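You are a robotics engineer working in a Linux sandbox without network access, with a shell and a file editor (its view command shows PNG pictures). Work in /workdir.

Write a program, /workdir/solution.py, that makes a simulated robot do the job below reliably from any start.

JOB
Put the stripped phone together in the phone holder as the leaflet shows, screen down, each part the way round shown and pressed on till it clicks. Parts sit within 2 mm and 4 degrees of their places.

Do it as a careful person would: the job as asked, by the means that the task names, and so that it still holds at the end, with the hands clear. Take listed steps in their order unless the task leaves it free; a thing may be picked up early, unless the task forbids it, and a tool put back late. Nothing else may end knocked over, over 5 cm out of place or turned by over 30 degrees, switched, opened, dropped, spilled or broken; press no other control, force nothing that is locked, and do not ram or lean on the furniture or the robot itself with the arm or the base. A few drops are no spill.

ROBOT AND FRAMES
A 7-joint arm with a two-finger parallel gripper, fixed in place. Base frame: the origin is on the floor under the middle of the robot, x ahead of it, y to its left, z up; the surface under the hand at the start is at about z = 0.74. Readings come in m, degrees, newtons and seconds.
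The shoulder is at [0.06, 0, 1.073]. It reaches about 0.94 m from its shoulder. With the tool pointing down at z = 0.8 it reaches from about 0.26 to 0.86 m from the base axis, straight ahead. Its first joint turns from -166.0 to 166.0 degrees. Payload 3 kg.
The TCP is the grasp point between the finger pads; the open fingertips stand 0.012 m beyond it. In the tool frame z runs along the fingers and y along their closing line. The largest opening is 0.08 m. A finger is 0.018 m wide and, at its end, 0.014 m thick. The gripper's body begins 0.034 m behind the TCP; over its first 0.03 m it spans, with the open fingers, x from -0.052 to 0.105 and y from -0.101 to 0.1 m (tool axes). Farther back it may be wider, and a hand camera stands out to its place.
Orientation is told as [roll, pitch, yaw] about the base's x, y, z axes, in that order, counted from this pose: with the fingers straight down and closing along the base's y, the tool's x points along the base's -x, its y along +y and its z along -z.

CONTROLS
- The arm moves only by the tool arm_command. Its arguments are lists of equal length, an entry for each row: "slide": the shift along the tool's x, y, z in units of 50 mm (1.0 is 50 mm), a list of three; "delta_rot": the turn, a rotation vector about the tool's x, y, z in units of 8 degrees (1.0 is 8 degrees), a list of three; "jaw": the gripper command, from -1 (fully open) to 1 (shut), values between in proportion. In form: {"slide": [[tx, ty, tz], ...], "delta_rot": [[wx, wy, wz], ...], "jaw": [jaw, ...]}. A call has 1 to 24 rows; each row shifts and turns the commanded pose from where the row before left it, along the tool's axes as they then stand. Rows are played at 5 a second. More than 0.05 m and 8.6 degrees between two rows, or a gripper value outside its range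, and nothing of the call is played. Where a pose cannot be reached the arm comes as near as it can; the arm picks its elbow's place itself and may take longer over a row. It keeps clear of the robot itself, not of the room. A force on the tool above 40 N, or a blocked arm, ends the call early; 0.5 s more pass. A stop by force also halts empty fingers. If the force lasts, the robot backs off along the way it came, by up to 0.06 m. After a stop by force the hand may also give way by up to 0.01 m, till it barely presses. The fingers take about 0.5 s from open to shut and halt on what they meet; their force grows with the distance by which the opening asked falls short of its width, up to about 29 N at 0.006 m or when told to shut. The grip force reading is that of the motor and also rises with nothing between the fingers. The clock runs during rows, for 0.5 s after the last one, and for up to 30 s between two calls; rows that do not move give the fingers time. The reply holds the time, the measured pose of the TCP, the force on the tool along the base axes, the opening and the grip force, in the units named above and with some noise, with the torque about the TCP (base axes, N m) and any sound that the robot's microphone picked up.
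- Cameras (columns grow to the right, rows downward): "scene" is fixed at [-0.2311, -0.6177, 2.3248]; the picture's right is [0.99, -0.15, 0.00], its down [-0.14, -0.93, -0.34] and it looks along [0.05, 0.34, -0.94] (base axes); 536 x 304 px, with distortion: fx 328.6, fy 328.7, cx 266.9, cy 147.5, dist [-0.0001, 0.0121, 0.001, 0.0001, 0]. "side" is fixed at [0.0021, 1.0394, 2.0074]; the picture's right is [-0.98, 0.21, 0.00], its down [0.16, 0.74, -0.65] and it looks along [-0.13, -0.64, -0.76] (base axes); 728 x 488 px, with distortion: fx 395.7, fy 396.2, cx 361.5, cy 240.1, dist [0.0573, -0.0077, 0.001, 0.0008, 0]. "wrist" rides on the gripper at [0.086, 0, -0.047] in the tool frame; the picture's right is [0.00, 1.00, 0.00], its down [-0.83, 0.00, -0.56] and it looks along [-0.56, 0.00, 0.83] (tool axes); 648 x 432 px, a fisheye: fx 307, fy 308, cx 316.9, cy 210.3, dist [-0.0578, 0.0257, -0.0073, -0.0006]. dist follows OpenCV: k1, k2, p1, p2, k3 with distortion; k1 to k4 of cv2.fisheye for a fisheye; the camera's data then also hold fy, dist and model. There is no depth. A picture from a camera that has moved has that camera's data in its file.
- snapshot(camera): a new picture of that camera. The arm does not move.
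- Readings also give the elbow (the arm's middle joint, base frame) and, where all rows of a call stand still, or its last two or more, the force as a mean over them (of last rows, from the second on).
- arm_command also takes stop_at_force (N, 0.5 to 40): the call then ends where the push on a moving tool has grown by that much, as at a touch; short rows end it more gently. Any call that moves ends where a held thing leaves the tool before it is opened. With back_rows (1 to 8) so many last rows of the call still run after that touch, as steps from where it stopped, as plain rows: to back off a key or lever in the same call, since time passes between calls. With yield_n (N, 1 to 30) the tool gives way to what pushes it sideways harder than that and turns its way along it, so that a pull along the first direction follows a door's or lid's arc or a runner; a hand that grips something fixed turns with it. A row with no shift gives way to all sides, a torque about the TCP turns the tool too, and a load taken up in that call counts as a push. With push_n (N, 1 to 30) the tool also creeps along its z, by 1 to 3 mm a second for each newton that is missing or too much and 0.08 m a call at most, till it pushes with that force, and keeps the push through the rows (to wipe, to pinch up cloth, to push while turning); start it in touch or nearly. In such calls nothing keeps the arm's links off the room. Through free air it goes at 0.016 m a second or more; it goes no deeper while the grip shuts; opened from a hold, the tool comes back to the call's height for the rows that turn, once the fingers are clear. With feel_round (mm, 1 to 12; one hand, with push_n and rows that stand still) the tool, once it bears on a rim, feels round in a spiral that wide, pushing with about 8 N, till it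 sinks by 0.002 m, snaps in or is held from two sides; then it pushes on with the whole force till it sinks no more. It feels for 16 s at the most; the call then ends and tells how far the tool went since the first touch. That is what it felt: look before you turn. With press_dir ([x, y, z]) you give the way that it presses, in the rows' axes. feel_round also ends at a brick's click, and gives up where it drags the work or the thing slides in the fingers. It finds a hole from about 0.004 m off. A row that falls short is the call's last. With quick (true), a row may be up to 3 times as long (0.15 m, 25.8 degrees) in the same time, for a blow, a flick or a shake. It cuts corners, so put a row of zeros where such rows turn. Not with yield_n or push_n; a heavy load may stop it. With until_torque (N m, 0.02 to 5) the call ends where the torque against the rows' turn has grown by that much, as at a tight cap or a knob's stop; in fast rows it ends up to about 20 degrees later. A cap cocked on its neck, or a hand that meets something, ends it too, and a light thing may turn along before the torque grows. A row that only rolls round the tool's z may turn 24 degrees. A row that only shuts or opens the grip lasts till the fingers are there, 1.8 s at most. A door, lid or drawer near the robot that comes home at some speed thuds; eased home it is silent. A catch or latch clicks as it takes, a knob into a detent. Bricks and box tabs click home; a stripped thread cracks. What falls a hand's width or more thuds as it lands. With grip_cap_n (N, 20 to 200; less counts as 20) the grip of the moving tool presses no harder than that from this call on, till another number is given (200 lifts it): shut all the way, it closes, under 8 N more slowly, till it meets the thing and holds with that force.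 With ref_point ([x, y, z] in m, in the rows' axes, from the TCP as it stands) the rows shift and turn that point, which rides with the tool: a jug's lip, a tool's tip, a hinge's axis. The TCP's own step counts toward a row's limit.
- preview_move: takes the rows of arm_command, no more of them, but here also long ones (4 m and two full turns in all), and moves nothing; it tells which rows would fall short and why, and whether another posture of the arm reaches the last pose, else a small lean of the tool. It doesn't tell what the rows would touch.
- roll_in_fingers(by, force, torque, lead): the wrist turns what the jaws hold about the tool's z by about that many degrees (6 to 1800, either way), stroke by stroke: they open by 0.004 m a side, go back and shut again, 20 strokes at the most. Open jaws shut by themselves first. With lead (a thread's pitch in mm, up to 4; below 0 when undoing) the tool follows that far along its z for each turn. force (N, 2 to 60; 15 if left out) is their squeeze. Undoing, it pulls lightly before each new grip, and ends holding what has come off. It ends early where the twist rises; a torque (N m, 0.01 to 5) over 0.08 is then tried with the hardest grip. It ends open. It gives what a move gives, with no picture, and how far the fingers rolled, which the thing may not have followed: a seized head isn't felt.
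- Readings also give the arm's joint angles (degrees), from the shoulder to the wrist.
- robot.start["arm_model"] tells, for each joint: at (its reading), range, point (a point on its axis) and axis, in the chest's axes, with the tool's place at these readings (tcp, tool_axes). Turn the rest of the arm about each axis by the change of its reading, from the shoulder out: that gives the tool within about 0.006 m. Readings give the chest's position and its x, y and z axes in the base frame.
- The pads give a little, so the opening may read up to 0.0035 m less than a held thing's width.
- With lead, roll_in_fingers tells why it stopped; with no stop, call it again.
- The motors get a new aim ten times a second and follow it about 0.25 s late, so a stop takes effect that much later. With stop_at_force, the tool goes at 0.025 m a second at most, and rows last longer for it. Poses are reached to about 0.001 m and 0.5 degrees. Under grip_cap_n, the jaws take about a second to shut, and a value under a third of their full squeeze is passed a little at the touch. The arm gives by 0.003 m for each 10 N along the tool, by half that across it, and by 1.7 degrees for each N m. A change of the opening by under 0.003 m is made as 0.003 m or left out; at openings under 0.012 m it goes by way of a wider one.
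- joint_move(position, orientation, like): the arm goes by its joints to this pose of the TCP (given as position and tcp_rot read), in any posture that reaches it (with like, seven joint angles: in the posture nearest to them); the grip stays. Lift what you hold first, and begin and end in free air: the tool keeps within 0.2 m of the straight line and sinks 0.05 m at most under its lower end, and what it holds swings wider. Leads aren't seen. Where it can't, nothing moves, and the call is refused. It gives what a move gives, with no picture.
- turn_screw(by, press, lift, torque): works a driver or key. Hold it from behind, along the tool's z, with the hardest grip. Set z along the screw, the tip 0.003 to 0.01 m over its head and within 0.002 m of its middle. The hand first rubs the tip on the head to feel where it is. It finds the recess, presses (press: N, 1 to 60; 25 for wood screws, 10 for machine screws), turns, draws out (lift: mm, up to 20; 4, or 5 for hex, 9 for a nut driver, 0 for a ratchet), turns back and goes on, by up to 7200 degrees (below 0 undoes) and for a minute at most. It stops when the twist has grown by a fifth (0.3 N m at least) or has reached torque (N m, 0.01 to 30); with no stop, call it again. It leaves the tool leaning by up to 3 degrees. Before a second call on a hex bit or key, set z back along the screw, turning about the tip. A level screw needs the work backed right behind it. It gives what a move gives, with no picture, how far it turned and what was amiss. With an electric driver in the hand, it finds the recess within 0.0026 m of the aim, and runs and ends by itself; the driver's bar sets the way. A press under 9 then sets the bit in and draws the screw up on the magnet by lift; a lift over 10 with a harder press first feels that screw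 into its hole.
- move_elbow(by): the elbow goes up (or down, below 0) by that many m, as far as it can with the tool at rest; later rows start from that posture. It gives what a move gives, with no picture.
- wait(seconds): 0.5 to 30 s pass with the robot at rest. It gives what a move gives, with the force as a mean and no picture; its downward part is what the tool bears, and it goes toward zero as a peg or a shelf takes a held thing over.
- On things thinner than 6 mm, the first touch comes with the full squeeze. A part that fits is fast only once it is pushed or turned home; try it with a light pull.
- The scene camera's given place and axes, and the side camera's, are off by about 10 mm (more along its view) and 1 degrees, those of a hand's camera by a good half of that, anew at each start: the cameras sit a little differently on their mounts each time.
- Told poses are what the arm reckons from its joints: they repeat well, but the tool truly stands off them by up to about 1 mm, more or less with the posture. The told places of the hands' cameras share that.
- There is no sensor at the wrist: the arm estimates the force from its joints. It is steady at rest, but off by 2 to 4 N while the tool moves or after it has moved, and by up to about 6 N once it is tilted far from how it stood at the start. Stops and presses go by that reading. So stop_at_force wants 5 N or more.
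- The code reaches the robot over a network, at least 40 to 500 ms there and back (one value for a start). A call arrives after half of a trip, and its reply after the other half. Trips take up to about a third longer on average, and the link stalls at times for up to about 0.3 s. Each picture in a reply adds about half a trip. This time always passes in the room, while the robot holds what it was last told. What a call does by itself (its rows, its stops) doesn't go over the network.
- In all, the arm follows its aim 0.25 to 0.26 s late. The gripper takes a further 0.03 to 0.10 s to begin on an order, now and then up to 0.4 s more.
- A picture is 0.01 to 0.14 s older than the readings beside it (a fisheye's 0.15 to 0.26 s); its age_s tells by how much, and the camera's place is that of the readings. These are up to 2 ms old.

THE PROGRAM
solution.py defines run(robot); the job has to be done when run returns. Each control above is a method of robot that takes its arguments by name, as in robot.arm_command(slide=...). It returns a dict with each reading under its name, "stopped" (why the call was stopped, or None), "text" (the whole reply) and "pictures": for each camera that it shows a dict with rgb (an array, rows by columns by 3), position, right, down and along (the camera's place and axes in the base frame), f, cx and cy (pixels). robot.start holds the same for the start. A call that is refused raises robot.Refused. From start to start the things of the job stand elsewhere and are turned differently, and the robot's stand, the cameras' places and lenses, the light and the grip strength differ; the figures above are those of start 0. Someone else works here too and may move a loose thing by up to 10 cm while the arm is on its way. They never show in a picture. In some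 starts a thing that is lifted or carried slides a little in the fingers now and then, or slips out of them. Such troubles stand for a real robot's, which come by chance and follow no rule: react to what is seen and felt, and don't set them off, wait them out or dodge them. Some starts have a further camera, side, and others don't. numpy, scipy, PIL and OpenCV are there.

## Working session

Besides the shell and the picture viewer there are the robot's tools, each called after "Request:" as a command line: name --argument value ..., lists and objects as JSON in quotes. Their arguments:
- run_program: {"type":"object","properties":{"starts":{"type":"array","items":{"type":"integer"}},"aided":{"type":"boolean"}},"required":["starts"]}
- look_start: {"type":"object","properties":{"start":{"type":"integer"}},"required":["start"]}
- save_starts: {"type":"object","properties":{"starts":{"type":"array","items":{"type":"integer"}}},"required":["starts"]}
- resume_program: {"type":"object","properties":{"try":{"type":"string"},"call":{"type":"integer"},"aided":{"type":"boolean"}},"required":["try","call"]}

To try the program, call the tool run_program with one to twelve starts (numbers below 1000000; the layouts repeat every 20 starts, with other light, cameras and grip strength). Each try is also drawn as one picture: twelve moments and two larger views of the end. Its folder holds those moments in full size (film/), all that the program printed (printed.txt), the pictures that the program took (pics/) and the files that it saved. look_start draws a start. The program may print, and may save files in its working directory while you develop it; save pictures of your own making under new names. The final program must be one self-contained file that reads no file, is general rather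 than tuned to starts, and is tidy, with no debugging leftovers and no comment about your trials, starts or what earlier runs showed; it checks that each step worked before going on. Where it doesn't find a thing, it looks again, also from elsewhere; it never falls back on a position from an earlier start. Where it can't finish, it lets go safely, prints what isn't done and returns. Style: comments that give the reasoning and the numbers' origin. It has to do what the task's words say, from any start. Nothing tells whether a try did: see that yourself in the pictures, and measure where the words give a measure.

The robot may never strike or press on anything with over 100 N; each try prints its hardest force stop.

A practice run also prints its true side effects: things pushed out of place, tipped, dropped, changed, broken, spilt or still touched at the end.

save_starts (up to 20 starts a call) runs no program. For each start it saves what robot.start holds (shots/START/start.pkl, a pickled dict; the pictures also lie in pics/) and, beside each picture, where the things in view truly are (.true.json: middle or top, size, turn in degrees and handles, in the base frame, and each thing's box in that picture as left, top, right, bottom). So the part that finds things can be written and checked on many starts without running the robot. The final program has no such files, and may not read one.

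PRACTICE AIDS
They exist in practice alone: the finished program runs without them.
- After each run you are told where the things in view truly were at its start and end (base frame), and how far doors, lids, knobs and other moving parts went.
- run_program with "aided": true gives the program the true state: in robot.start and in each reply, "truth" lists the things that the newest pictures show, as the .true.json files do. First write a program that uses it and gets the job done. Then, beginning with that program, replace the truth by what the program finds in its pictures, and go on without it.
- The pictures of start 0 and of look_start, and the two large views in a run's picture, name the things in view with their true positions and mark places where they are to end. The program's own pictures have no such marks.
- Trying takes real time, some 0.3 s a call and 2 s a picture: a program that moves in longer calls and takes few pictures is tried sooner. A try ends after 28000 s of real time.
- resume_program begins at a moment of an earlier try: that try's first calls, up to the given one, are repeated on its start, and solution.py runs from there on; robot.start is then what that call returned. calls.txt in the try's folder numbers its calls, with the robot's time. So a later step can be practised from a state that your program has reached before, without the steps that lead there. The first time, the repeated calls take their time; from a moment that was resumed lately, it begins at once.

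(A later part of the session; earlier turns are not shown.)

View /workdir/v/w6.png

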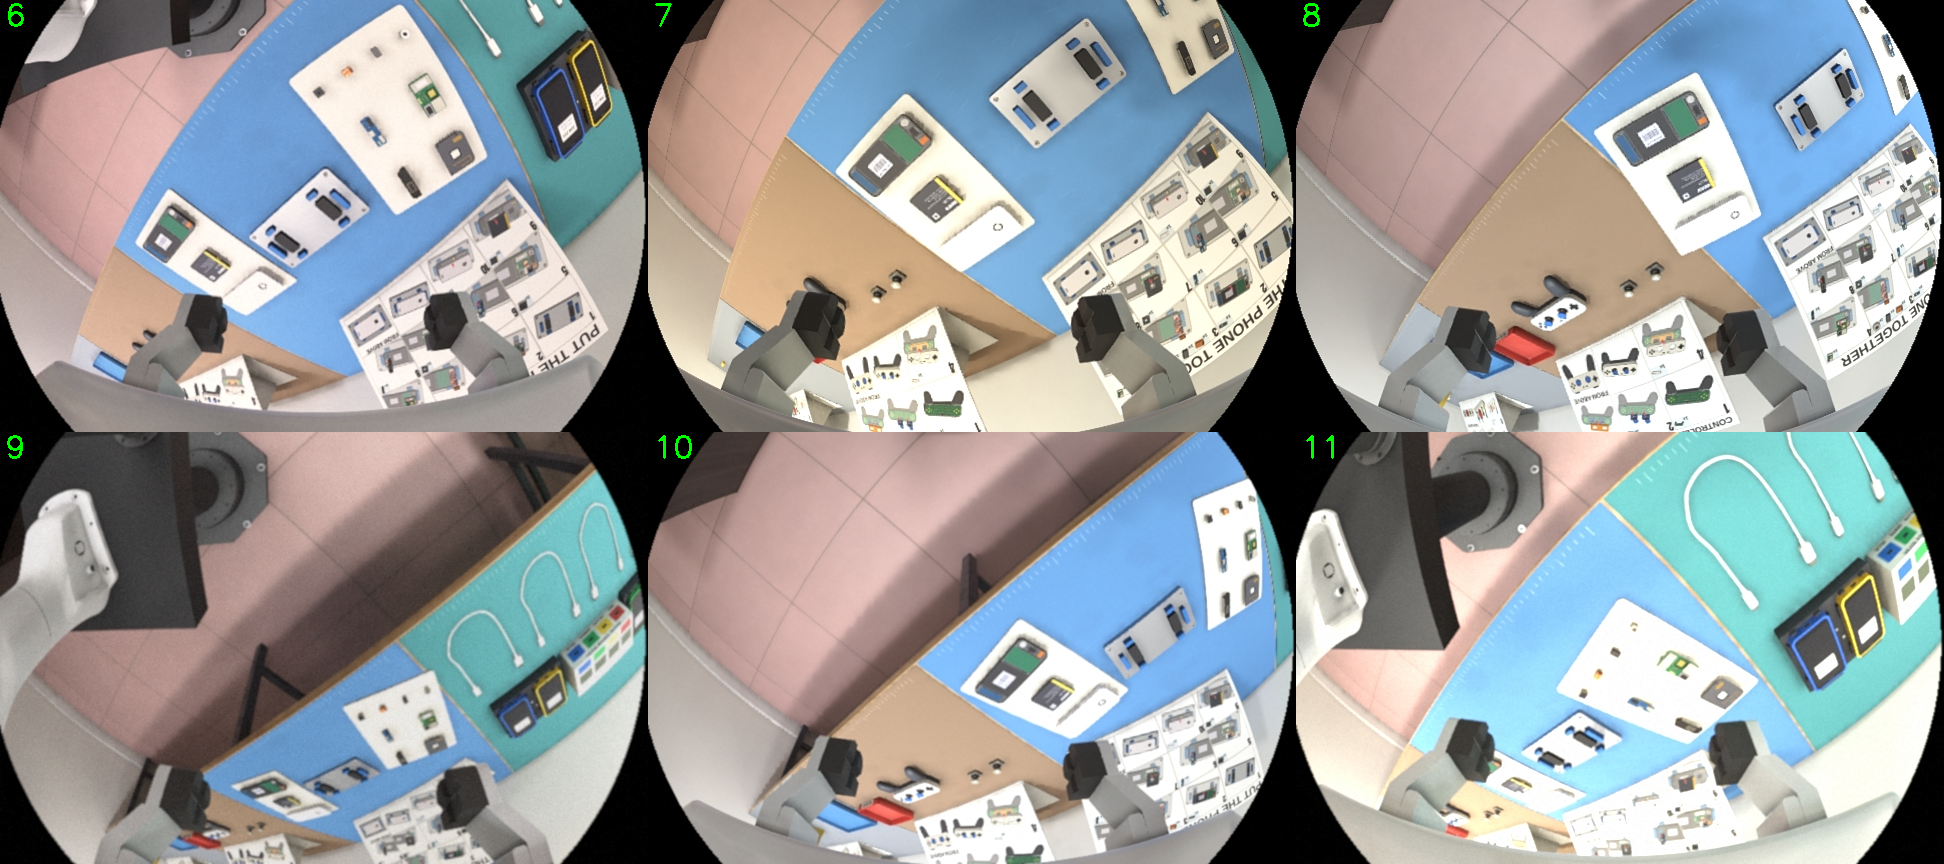

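View /workdir/v/w12.png

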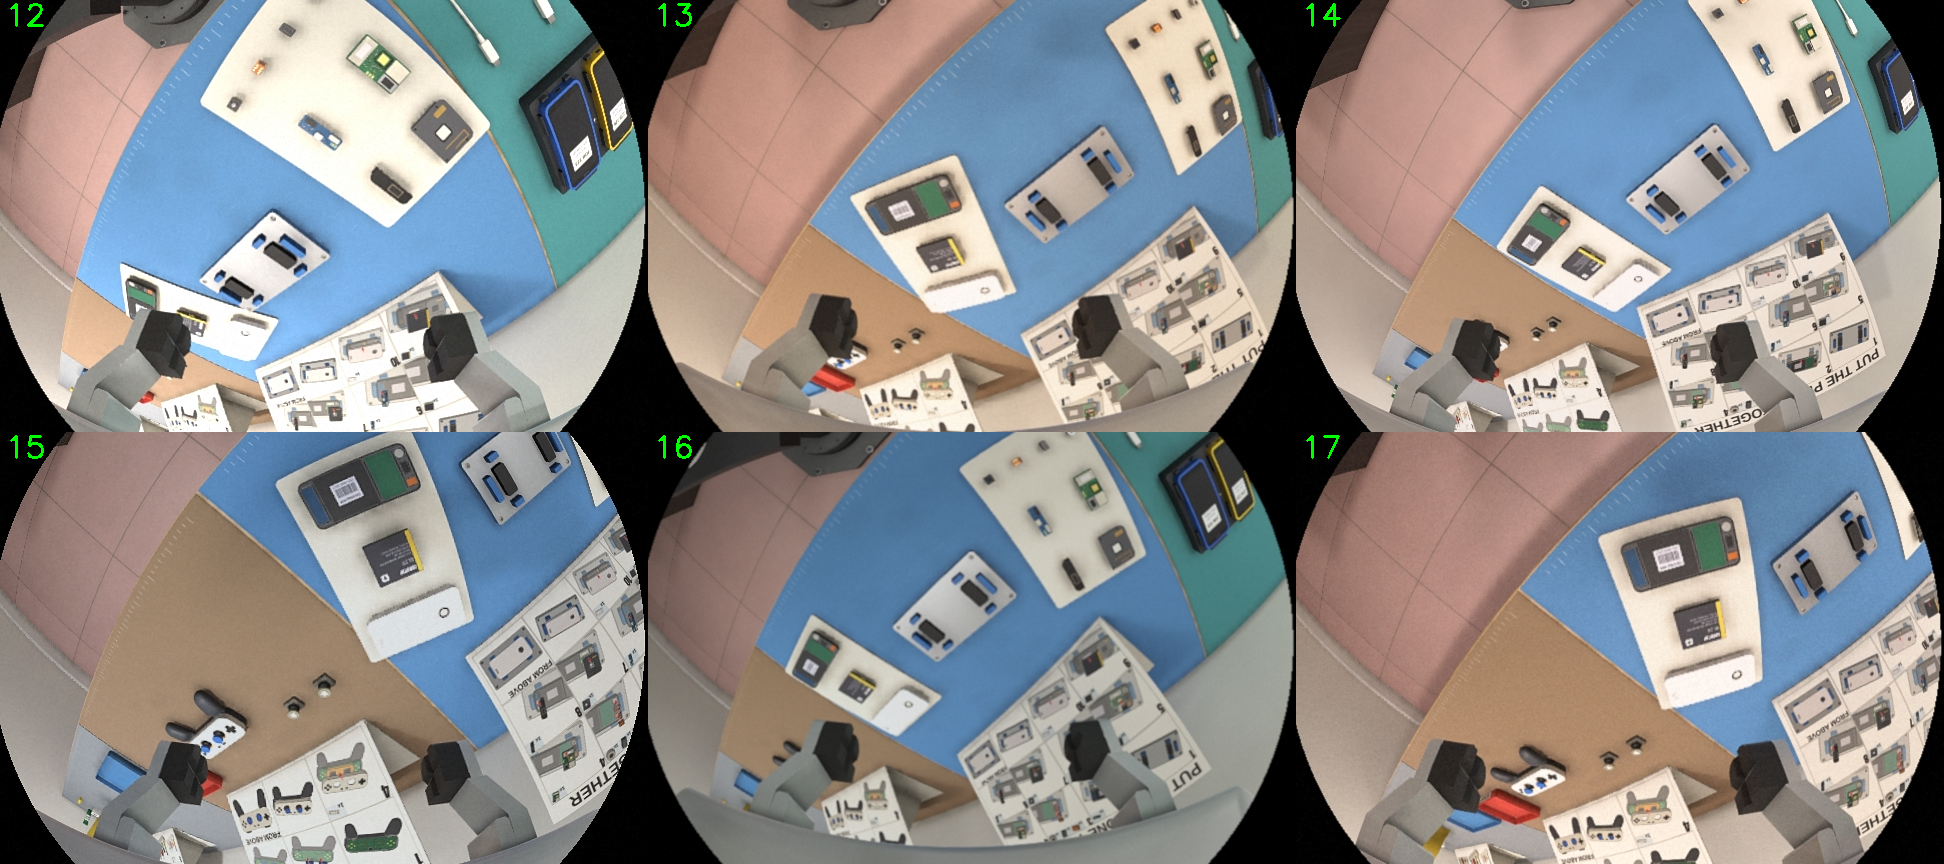

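```bash
cd /workdir; mkdir -p dev; cat > dev/base.py <<'E'
import numpy as np, cv2, pickle, json
from scipy.spatial.transform import Rotation as Rot
R0 = np.diag([-1.0, 1.0, -1.0])
CAM_T = np.array([0.086, 0, -0.047])
def rot_of(rpy): return Rot.from_euler('xyz', rpy, degrees=True).as_matrix() @ R0
def rpy_of(R): return Rot.from_matrix(R @ R0).as_euler('xyz', degrees=True)
def down(yaw, pitch=0, roll=0): return rot_of([roll, pitch, yaw])
class Arm:
    def __init__(s, robot):
        s.r = robot; s.last = robot.start; s.jaw = -1.0; s.n = 0
    @property
    def p(s): return np.array(s.last['position'], float)
    @property
    def R(s): return rot_of(s.last['tcp_rot'])
    def rows(s, p, R, step=0.04, turn=7.5, p0=None, R0_=None):
        p0 = s.p if p0 is None else p0; Ra = s.R if R0_ is None else R0_
        rv = Rot.from_matrix(Ra.T @ R).as_rotvec()
        n = int(max(1, np.ceil(np.linalg.norm(p - p0) / step), np.ceil(np.degrees(np.linalg.norm(rv)) / turn)))
        sl, dr = [], []
        for i in range(n):
            Ri = Ra @ Rot.from_rotvec(rv * i / n).as_matrix()
            sl.append((Ri.T @ (p - p0) / n / 0.05).tolist()); dr.append((np.degrees(rv) / n / 8).tolist())
        return sl, dr
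    def go(s, p, R, step=0.04, **kw):
        p = np.array(p, float)
        while True:
            sl, dr = s.rows(p, R, step)
            more = len(sl) > 24
            sl, dr = sl[:24], dr[:24]
            s.last = s.r.arm_command(slide=sl, delta_rot=dr, jaw=[s.jaw] * len(sl), **kw)
            if not more or s.last['stopped']: return s.last
    def snap(s, name=None):
        r = s.r.snapshot(camera='wrist')
        pic = r['pictures']['wrist']
        if name:
            pickle.dump(dict(pic=pic, position=s.last['position'], tcp_rot=s.last['tcp_rot'], truth=r.get('truth'), rest={k:v for k,v in r.items() if k not in('pictures','truth')}), open(name + '.pkl', 'wb'))
        return pic
E
cat > dev/ex1.py <<'E'
def run(robot):
    a = Arm(robot)
    print(robot.start.keys())
    # leaflet
    yaw = -3
    Rz = Rot.from_euler('z', yaw, degrees=True).as_matrix()
    c = np.array([0.849, -0.094, 0.873])
    n = Rz @ np.array([-0.82, 0, 0.57]); up = Rz @ np.array([0.57, 0, 0.82]); left = Rz @ np.array([0, 1., 0])
    R = down(yaw, -15)
    def look(pt, d, name):
        along = R @ np.array([-0.56, 0, 0.83])
        cam = pt - along * d
        p = cam - R @ CAM_T
        r = a.go(p, R)
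        print(name, p.round(4), r['text'])
        a.last = robot.wait(seconds=0.5)
        a.snap(name)
    look(c, 0.26, 'leaf_all')
    k = 0
    for u in (0.075, -0.015, -0.10):
        for l in (0.15, 0.05, -0.05, -0.15):
            look(c + up * u + left * l, 0.15, 'leaf%02d' % k); k += 1
        a.go(a.p + n * 0.02, R)
    a.go([0.55, -0.09, 0.95], down(0))
    R = down(0, 20)
    for name, pt in dict(holder=[0.57, -0.09, 0.75], frame=[0.456, -0.368, 0.755], batt=[0.539, -0.329, 0.755], shell=[0.622, -0.29, 0.755],
                         cov=[0.625, 0.15, 0.755], board=[0.533, 0.15, 0.755], small=[0.452, 0.145, 0.755]).items():
        look(np.array(pt), 0.14, name)
    print(robot.snapshot(camera='wrist')['text'])
    print(robot.start['truth'])
E
cat dev/base.py dev/ex1.py > solution.py
```

```text
(no output)
```

Request:
run_program --starts '[0]' --aided true

```text
start 0: the program ran to its end; ended at 60 s after 65 calls; force stops 0; side effects: none; picture: runs/002_start0/film.png
truly, at the start (base frame, m): phone frame middle [0.456, -0.368, 0.754], turned -65.0 degrees; coin motor middle [0.449, 0.208, 0.753], turned -88.0 degrees; grilled earpiece middle [0.451, 0.166, 0.753], turned -88.0 degrees; headphone module middle [0.452, 0.124, 0.753], turned -88.0 degrees; phone main board middle [0.532, 0.193, 0.753], turned -88.0 degrees; square camera middle [0.454, 0.082, 0.754], turned -88.0 degrees; narrow charging board middle [0.535, 0.108, 0.753], turned -88.0 degrees; inner cover middle [0.624, 0.191, 0.753], turned -88.0 degrees; long loudspeaker middle [0.627, 0.111, 0.754], turned -88.0 degrees; flat battery middle [0.539, -0.329, 0.754], turned -65.0 degrees; phone back shell middle [0.622, -0.29, 0.755], turned -65.0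 degrees; large parts rest middle [0.539, -0.329, 0.749], turned -65.0 degrees; phone leaflet middle [0.849, -0.094, 0.873], turned -93.0 degrees; small parts rest middle [0.543, 0.148, 0.748], turned -88.0 degrees
truly, at the end (base frame, m): phone frame middle [0.456, -0.368, 0.754], turned -65.0 degrees; coin motor middle [0.449, 0.208, 0.753], turned -88.0 degrees; grilled earpiece middle [0.451, 0.166, 0.753], turned -88.0 degrees; headphone module middle [0.452, 0.124, 0.753], turned -88.0 degrees; phone main board middle [0.532, 0.193, 0.753], turned -88.0 degrees; square camera middle [0.454, 0.082, 0.754], turned -88.0 degrees; narrow charging board middle [0.535, 0.108, 0.753], turned -88.0 degrees; inner cover middle [0.624, 0.191, 0.753], turned -88.0 degrees; long loudspeaker middle [0.627, 0.111, 0.754], turned -88.0 degrees; flat battery middle [0.539, -0.329, 0.754], turned -65.0 degrees; phone back shell middle [0.622, -0.29, 0.755], turned -65.0 degrees; small parts rest middle [0.543, 0.148, 0.748], turned -88.0 degrees; small plug middle [0.553, 0.285, 0.744], turned -90.0 degrees; charging lead middle [0.454, 0.335, 0.742]; large plug middle [0.554, 0.385, 0.744], turned -90.0 degrees; blue phone middle [0.696, 0.33, 0.769], turned -90.0 degrees

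small [0.4828 0.145  0.8174] t: 58.5
position: [0.4827, 0.1454, 0.8178]
tcp_rot: [0.0, 19.7, -0.4]
force: [1.6, 0.2, -0.5]
moment: [0.19, 0.11, 0.11]
grip_width: 0.08
grip_force: 0.0
joint angles: [15.5, 19.0, 1.8, 133.7, 7.3, 46.4, 11.7]
elbow: [0.2341, 0.0511, 1.3451]
joints allow a turn about the tool's z of: [140.0, -260.0]
chest position: [-0.0, -0.0002, 1.073]
chest axes: [[1.0, 0.0, 0.0], [0.0, 1.0, 0.0], [0.0, 0.0, 1.0]]
taken
[{'name': 'phone frame', 'centre': [0.456, -0.368, 0.754], 'size': [0.123, 0.057, 0.006], 'yaw': -65.0, 'tilt': 0, 'foot_top_z': [0.751, 0.757]}, {'name': 'coin motor', 'centre': [0.449, 0.208, 0.753], 'size': [0.011, 0.011, 0.004], 'yaw': -88.0, 'tilt': 0, 'foot_top_z': [0.751, 0.755]}, {'name': 'grilled earpiece', 'centre': [0.451, 0.166, 0.753], 'size': [0.008, 0.013, 0.004], 'yaw': -88.0, 'tilt': 0, 'foot_top_z': [0.751, 0.755]}, {'name': 'headphone module', 'centre': [0.452, 0.124, 0.753], 'size': [0.012, 0.008, 0.004], 'yaw': -88.0, 'tilt': 0, 'foot_top_z': [0.751, 0.755]}, {'name': 'phone main board', 'centre': [0.532, 0.193, 0.753], 'size': [0.03, 0.053, 0.003], 'yaw': -88.0, 'tilt': 0, 'foot_top_z': [0.751, 0.754]}, {'name': 'square camera', 'centre': [0.454, 0.082, 0.754], 'size': [0.011, 0.011, 0.006], 'yaw': -88.0, 'tilt': 0, 'foot_top_z': [0.751, 0.757]}, {'name': 'narrow charging board', 'centre': [0.535, 0.108, 0.753], 'size': [0.013, 0.044, 0.004], 'yaw': -88.0, 'tilt': 0, 'foot_top_z': [0.751, 0.755]}, {'name': 'inner cover', 'centre': [0.624, 0.191, 0.753], 'size': [0.045, 0.056, 0.004], 'yaw': -88.0, 'tilt': 0, 'foot_top_z': [0.751, 0.755]}, {'name': 'long loudspeaker', 'centre': [0.627, 0.111, 0.754], 'size': [0.015, 0.053, 0.006], 'yaw': -88.0, 'tilt': 0, 'foot_top_z': [0.751, 0.757]}, {'name': 'flat battery', 'centre':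 [0.539, -0.329, 0.754], 'size': [0.057, 0.053, 0.005], 'yaw': -65.0, 'tilt': 0, 'foot_top_z': [0.751, 0.756]}, {'name': 'phone back shell', 'centre': [0.622, -0.29, 0.755], 'size': [0.126, 0.06, 0.008], 'yaw': -65.0, 'tilt': 0, 'foot_top_z': [0.751, 0.759]}, {'name': 'large parts rest', 'centre': [0.539, -0.329, 0.749], 'size': [0.16, 0.27, 0.018], 'yaw': -65.0, 'tilt': 0, 'foot_top_z': [0.74, 0.758]}, {'name': 'phone leaflet', 'centre': [0.849, -0.094, 0.873], 'size': [0.42, 0.193, 0.265], 'yaw': -93.0, 'tilt': 0, 'foot_top_z': [0.74, 1.005]}, {'name': 'small parts rest', 'centre': [0.543, 0.148, 0.748], 'size': [0.17, 0.25, 0.015], 'yaw': -88.0, 'tilt': 0, 'foot_top_z': [0.74, 0.755]}]
```

```bash
cd /workdir; ls runs/002_start0 runs/002_start0/pics | head -80; head -30 runs/002_start0/calls.txt; head -30 runs/002_start0/printed.txt
```

```text
runs/002_start0:
batt.pkl
board.pkl
calls.txt
cov.pkl
film
film.png
frame.pkl
holder.pkl
leaf00.pkl
leaf01.pkl
leaf02.pkl
leaf03.pkl
leaf04.pkl
leaf05.pkl
leaf06.pkl
leaf07.pkl
leaf08.pkl
leaf09.pkl
leaf10.pkl
leaf11.pkl
leaf_all.pkl
pics
printed.txt
shell.pkl
small.pkl
solution.py

runs/002_start0/pics:
000_scene.json
000_scene.png
000_side.json
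000_side.png
000_wrist.json
000_wrist.png
003_wrist.json
003_wrist.png
007_wrist.json
007_wrist.png
010_wrist.json
010_wrist.png
014_wrist.json
014_wrist.png
017_wrist.json
017_wrist.png
022_wrist.json
022_wrist.png
025_wrist.json
025_wrist.png
029_wrist.json
029_wrist.png
032_wrist.json
032_wrist.png
037_wrist.json
037_wrist.png
041_wrist.json
041_wrist.png
044_wrist.json
044_wrist.png
047_wrist.json
047_wrist.png
053_wrist.json
053_wrist.png
057_wrist.json
057_wrist.png
060_wrist.json
060_wrist.png
064_wrist.json
064_wrist.png
067_wrist.json
067_wrist.png
071_wrist.json
071_wrist.png
074_wrist.json
074_wrist.png
075_wrist.json
075_wrist.png
1 1.9 s arm_command
2 2.9 s wait
3 3.0 s snapshot
4 5.3 s arm_command
5 6.3 s wait
6 6.4 s snapshot
7 7.7 s arm_command
8 8.7 s wait
9 8.7 s snapshot
10 9.9 s arm_command
11 10.9 s wait
12 11.0 s snapshot
13 12.9 s arm_command
14 13.9 s wait
15 14.0 s snapshot
16 14.8 s arm_command
17 17.1 s arm_command
18 18.1 s wait
19 18.1 s snapshot
20 20.1 s arm_command
21 21.1 s wait
22 21.2 s snapshot
23 23.1 s arm_command
24 24.1 s wait
25 24.2 s snapshot
26 25.5 s arm_command
27 26.5 s wait
28 26.6 s snapshot
29 28.1 s arm_command
30 30.2 s arm_command
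dict_keys(['stopped', 'text', 't', 'position', 'tcp_rot', 'force', 'moment', 'grip_width', 'grip_force', 'joint angles', 'elbow', 'chest position', 'chest axes', 'truth', 'pictures', 'arm_model'])
leaf_all [ 0.7479 -0.0887  1.0206] t: 1.9
position: [0.7479, -0.0881, 1.0199]
tcp_rot: [0.0, -14.8, -3.0]
force: [-0.8, -0.4, 0.5]
moment: [0.01, -0.08, 0.16]
grip_width: 0.08
grip_force: 0.0
joint angles: [3.1, 21.2, -11.7, 102.4, 7.8, 42.3, -9.4]
elbow: [0.2501, -0.0058, 1.3381]
joints allow a turn about the tool's z of: [150.0, -210.0]
chest position: [-0.0, -0.0001, 1.073]
chest axes: [[1.0, 0.0, 0.0], [0.0, 1.0, 0.0], [0.0, 0.0, 1.0]]
leaf00 [0.8814 0.0545 1.0099] t: 5.3
position: [0.8819, 0.0534, 1.0107]
tcp_rot: [-0.1, -15.0, -3.0]
force: [1.3, 2.1, 0.4]
moment: [-0.25, 0.21, 0.01]
grip_width: 0.08
grip_force: 0.1
joint angles: [9.2, 49.7, -9.0, 56.7, 5.7, 59.0, 4.9]
elbow: [0.352, 0.034, 1.2149]
joints allow a turn about the tool's z of: [120.0, -230.0]
chest position: [-0.0, -0.0002, 1.073]
chest axes: [[1.0, 0.0, 0.0], [0.0, 1.0, 0.0], [0.0, 0.0, 1.0]]
leaf01 [ 0.8762 -0.0454  1.0099] t: 7.7
position: [0.8767, -0.0457, 1.01]
tcp_rot: [0.0, -15.0, -3.0]
force: [0.9, 1.1, -1.0]
moment: [-0.06, 0.08, 0.03]
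```

```bash
cd /workdir; cat > dev/cam.py <<'E'
import numpy as np, cv2, pickle
def project(pic, P):
    P = np.asarray(P, float)
    d = P - pic['position']
    x, y, z = d @ pic['right'], d @ pic['down'], d @ pic['along']
    k = pic['dist']
    if pic['model'] == 'fisheye':
        r = np.hypot(x, y); th = np.arctan2(r, z); t2 = th * th
        s = th * (1 + t2 * (k[0] + t2 * (k[1] + t2 * (k[2] + t2 * k[3])))) / np.maximum(r, 1e-12)
        u, v = x * s, y * s
    else:
        a, b = x / z, y / z; r2 = a * a + b * b
        g = 1 + r2 * (k[0] + r2 * (k[1] + r2 * k[4]))
        u = a * g + 2 * k[2] * a * b + k[3] * (r2 + 2 * a * a); v = b * g + k[2] * (r2 + 2 * b * b) + 2 * k[3] * a * b
    return np.stack([pic['f'] * u + pic['cx'], pic['fy'] * v + pic['cy']], -1)
def ortho(pic, c, ex, ey, w, h, res, interp=cv2.INTER_CUBIC):
    u = (np.arange(int(w / res)) - (int(w / res) - 1) / 2) * res; v = (np.arange(int(h / res)) - (int(h / res) - 1) / 2) * res
    P = np.asarray(c) + u[None, :, None] * np.asarray(ex) + v[:, None, None] * np.asarray(ey)
    m = project(pic, P).astype(np.float32)
    return cv2.remap(pic['rgb'], m[..., 0], m[..., 1], interp)
def load(f): return pickle.load(open(f, 'rb'))
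def save(f, im): cv2.imwrite(f, cv2.cvtColor(im, cv2.COLOR_RGB2BGR))
E
cat > /tmp/c.py <<'E'
import sys; sys.path.insert(0,'dev')
from cam import *
from scipy.spatial.transform import Rotation as Rot
Rz = Rot.from_euler('z', -3, degrees=True).as_matrix()
c = np.array([0.849, -0.094, 0.873])
n = Rz @ np.array([-0.82, 0, 0.57]); up = Rz @ np.array([0.57, 0, 0.82]); left = Rz @ np.array([0, 1., 0])
d='runs/002_start0/'
save('v/leaf_all.png',ortho(load(d+'leaf_all.pkl')['pic'],c,-left,-up,0.46,0.36,0.0004))
k=0;ims=[]
for u in (0.075, -0.015, -0.10):
    row=[]
    for l in (0.15, 0.05, -0.05, -0.15):
        row.append(ortho(load(d+'leaf%02d.pkl'%k)['pic'],c+up*u+left*l,-left,-up,0.13,0.11,0.00017));k+=1
    save('v/leafrow%d.png'%(k//4),np.vstack([np.hstack(row[:2]),np.hstack(row[2:])]))
E
python3 /tmp/c.py
```

```text
(no output)
```

View /workdir/v/leaf_all.png

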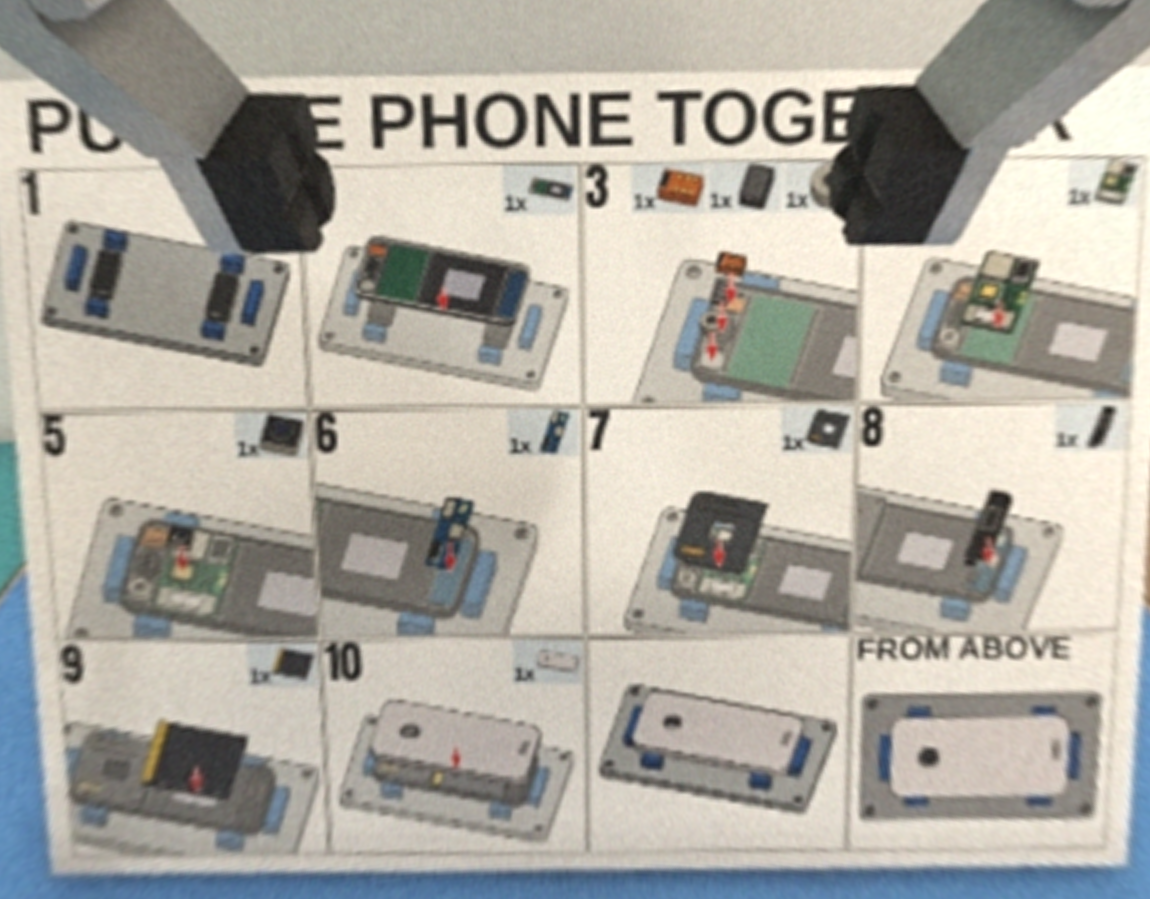

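View /workdir/v/leafrow1.png

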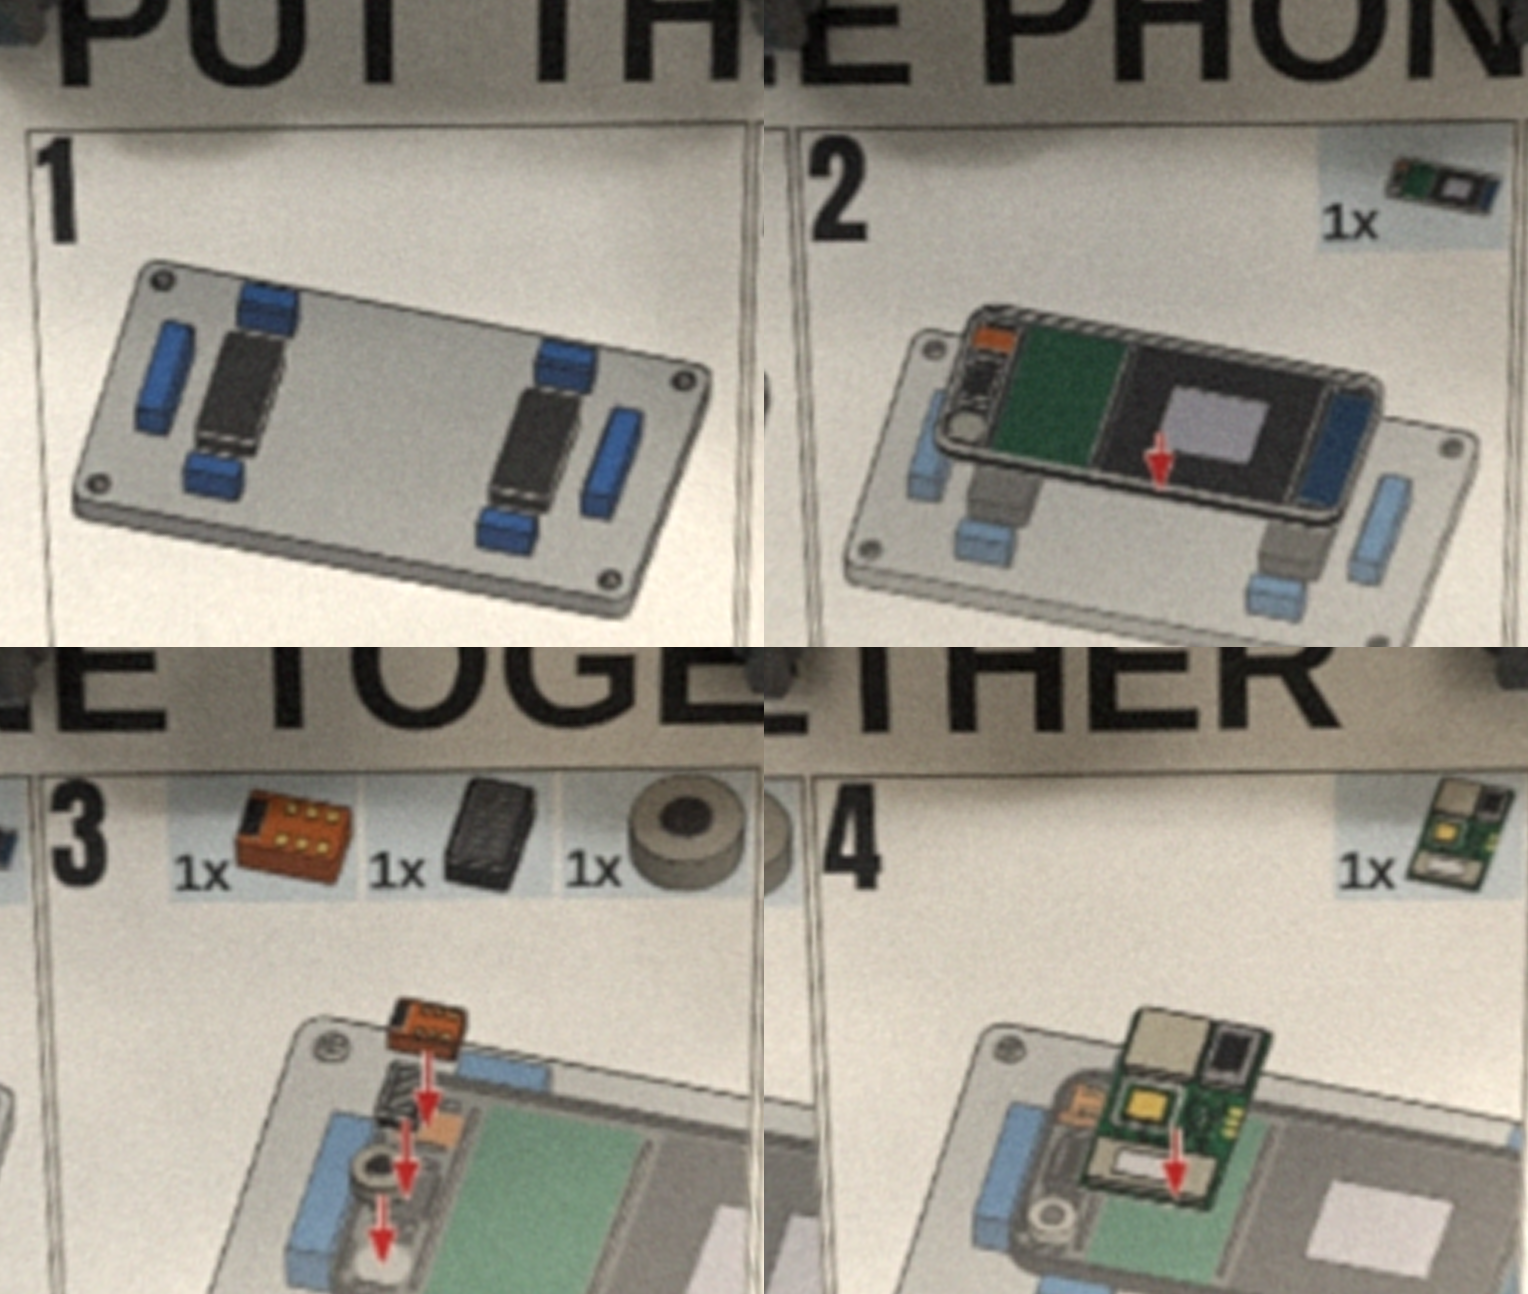

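View /workdir/v/leafrow2.png

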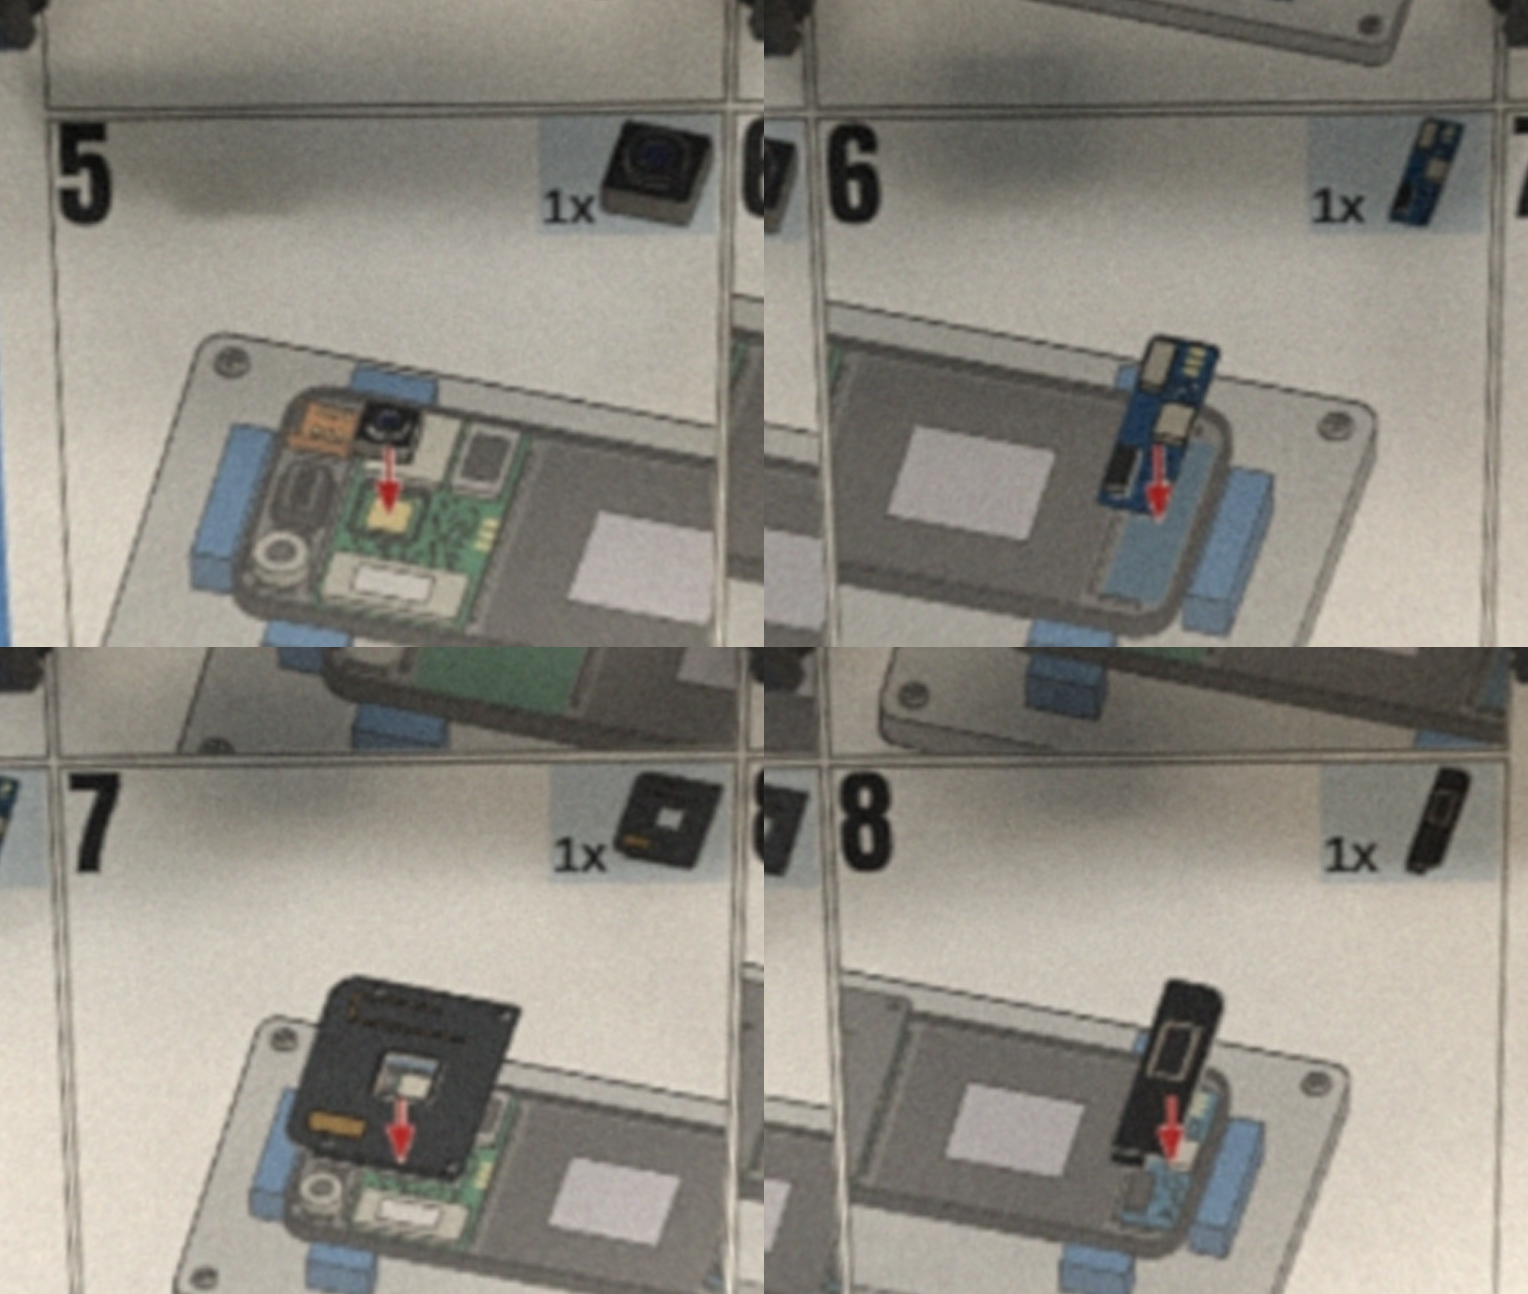

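View /workdir/v/leafrow3.png

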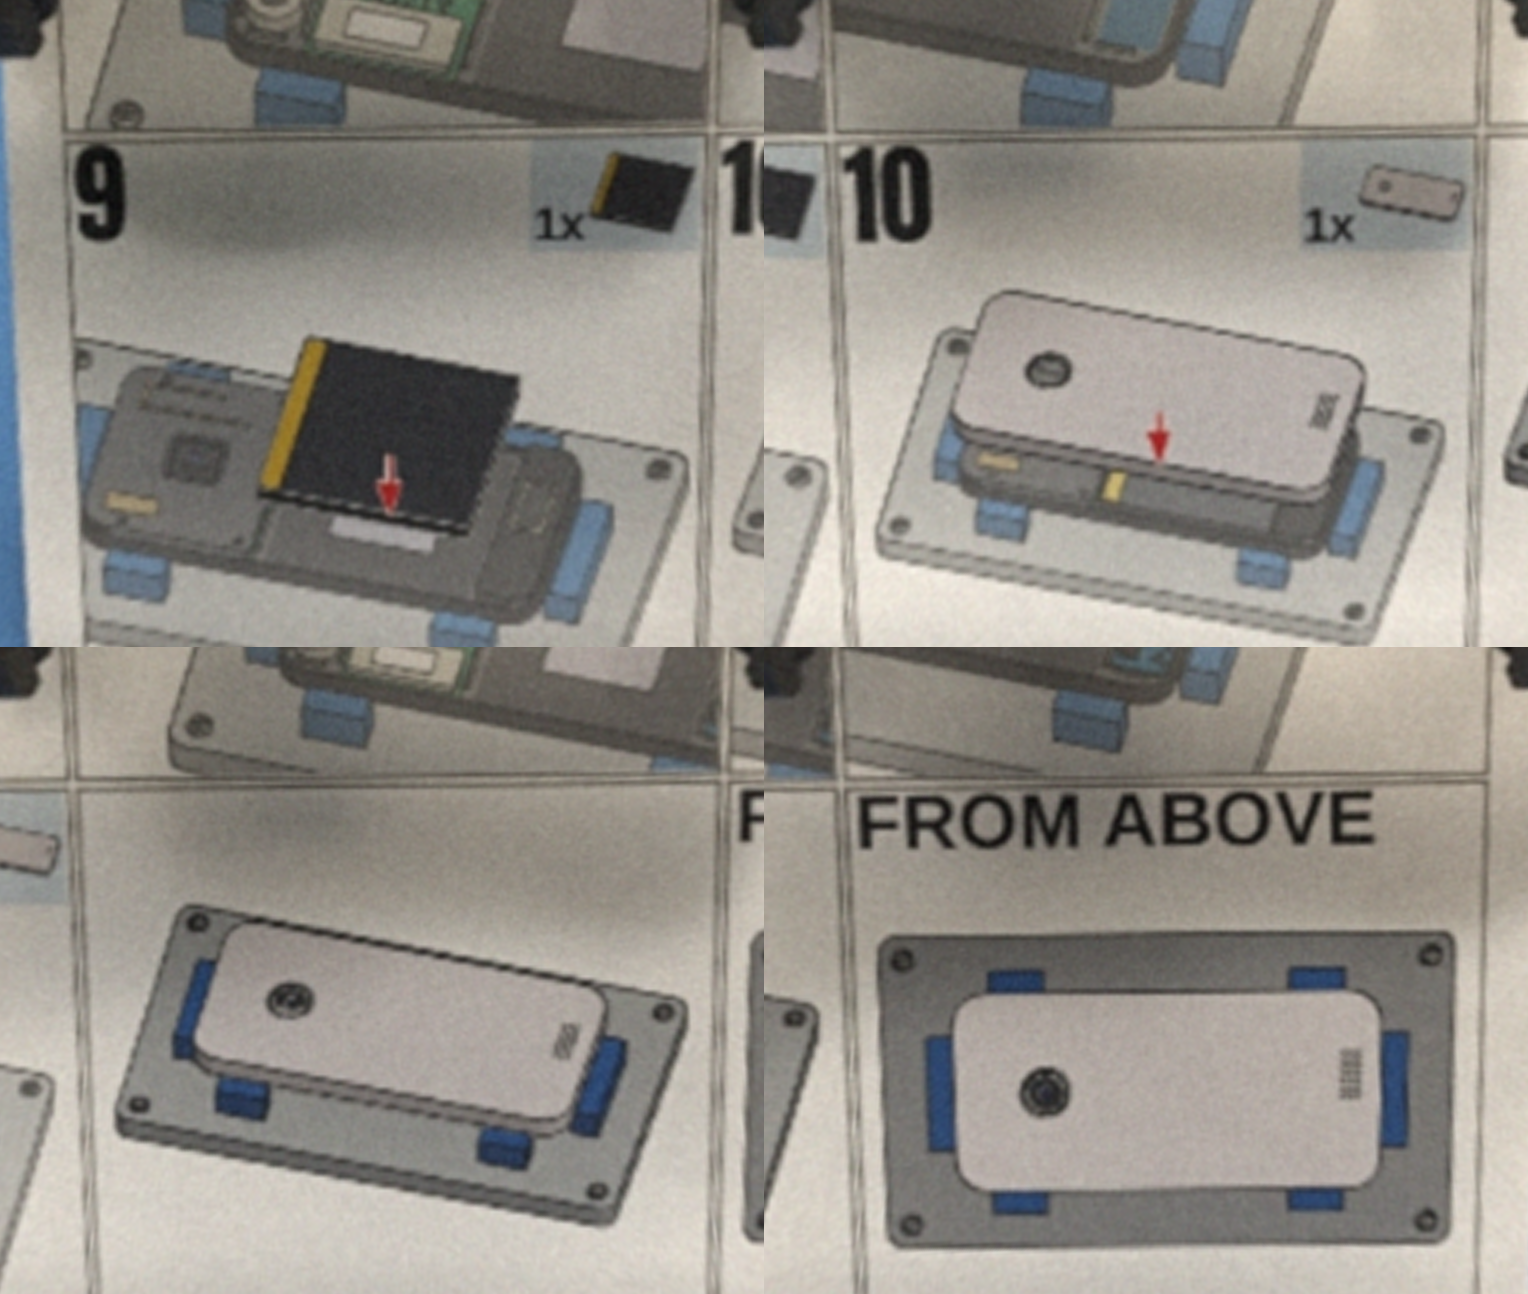

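```bash
cd /workdir; cat > /tmp/c.py <<'E'
import sys; sys.path.insert(0,'dev')
from cam import *
d='runs/002_start0/'
def ax(y):
    y=np.radians(y); return np.array([np.cos(y),np.sin(y),0]), np.array([np.sin(y),-np.cos(y),0])
ex,ey=ax(-65)
a=ortho(load(d+'frame.pkl')['pic'],[0.456,-0.368,0.756],ex,ey,0.15,0.08,0.0002)
b=ortho(load(d+'batt.pkl')['pic'],[0.539,-0.329,0.756],ex,ey,0.15,0.08,0.0002)
c=ortho(load(d+'shell.pkl')['pic'],[0.622,-0.29,0.759],ex,ey,0.15,0.08,0.0002)
ex,ey=ax(-88)
e=ortho(load(d+'small.pkl')['pic'],[0.452,0.145,0.755],ex,ey,0.15,0.08,0.0002)
f=ortho(load(d+'board.pkl')['pic'],[0.533,0.15,0.755],ex,ey,0.15,0.08,0.0002)
g=ortho(load(d+'cov.pkl')['pic'],[0.625,0.15,0.755],ex,ey,0.15,0.08,0.0002)
save('v/parts.png',np.hstack([np.vstack([a,b,c]),np.vstack([e,f,g])]))
ims=[load(d+n+'.pkl')['pic']['rgb'] for n in ('holder','frame','small','board')]
save('v/raw.png',np.vstack([np.hstack(ims[:2]),np.hstack(ims[2:])]))
E
python3 /tmp/c.py
```

```text
(no output)
```

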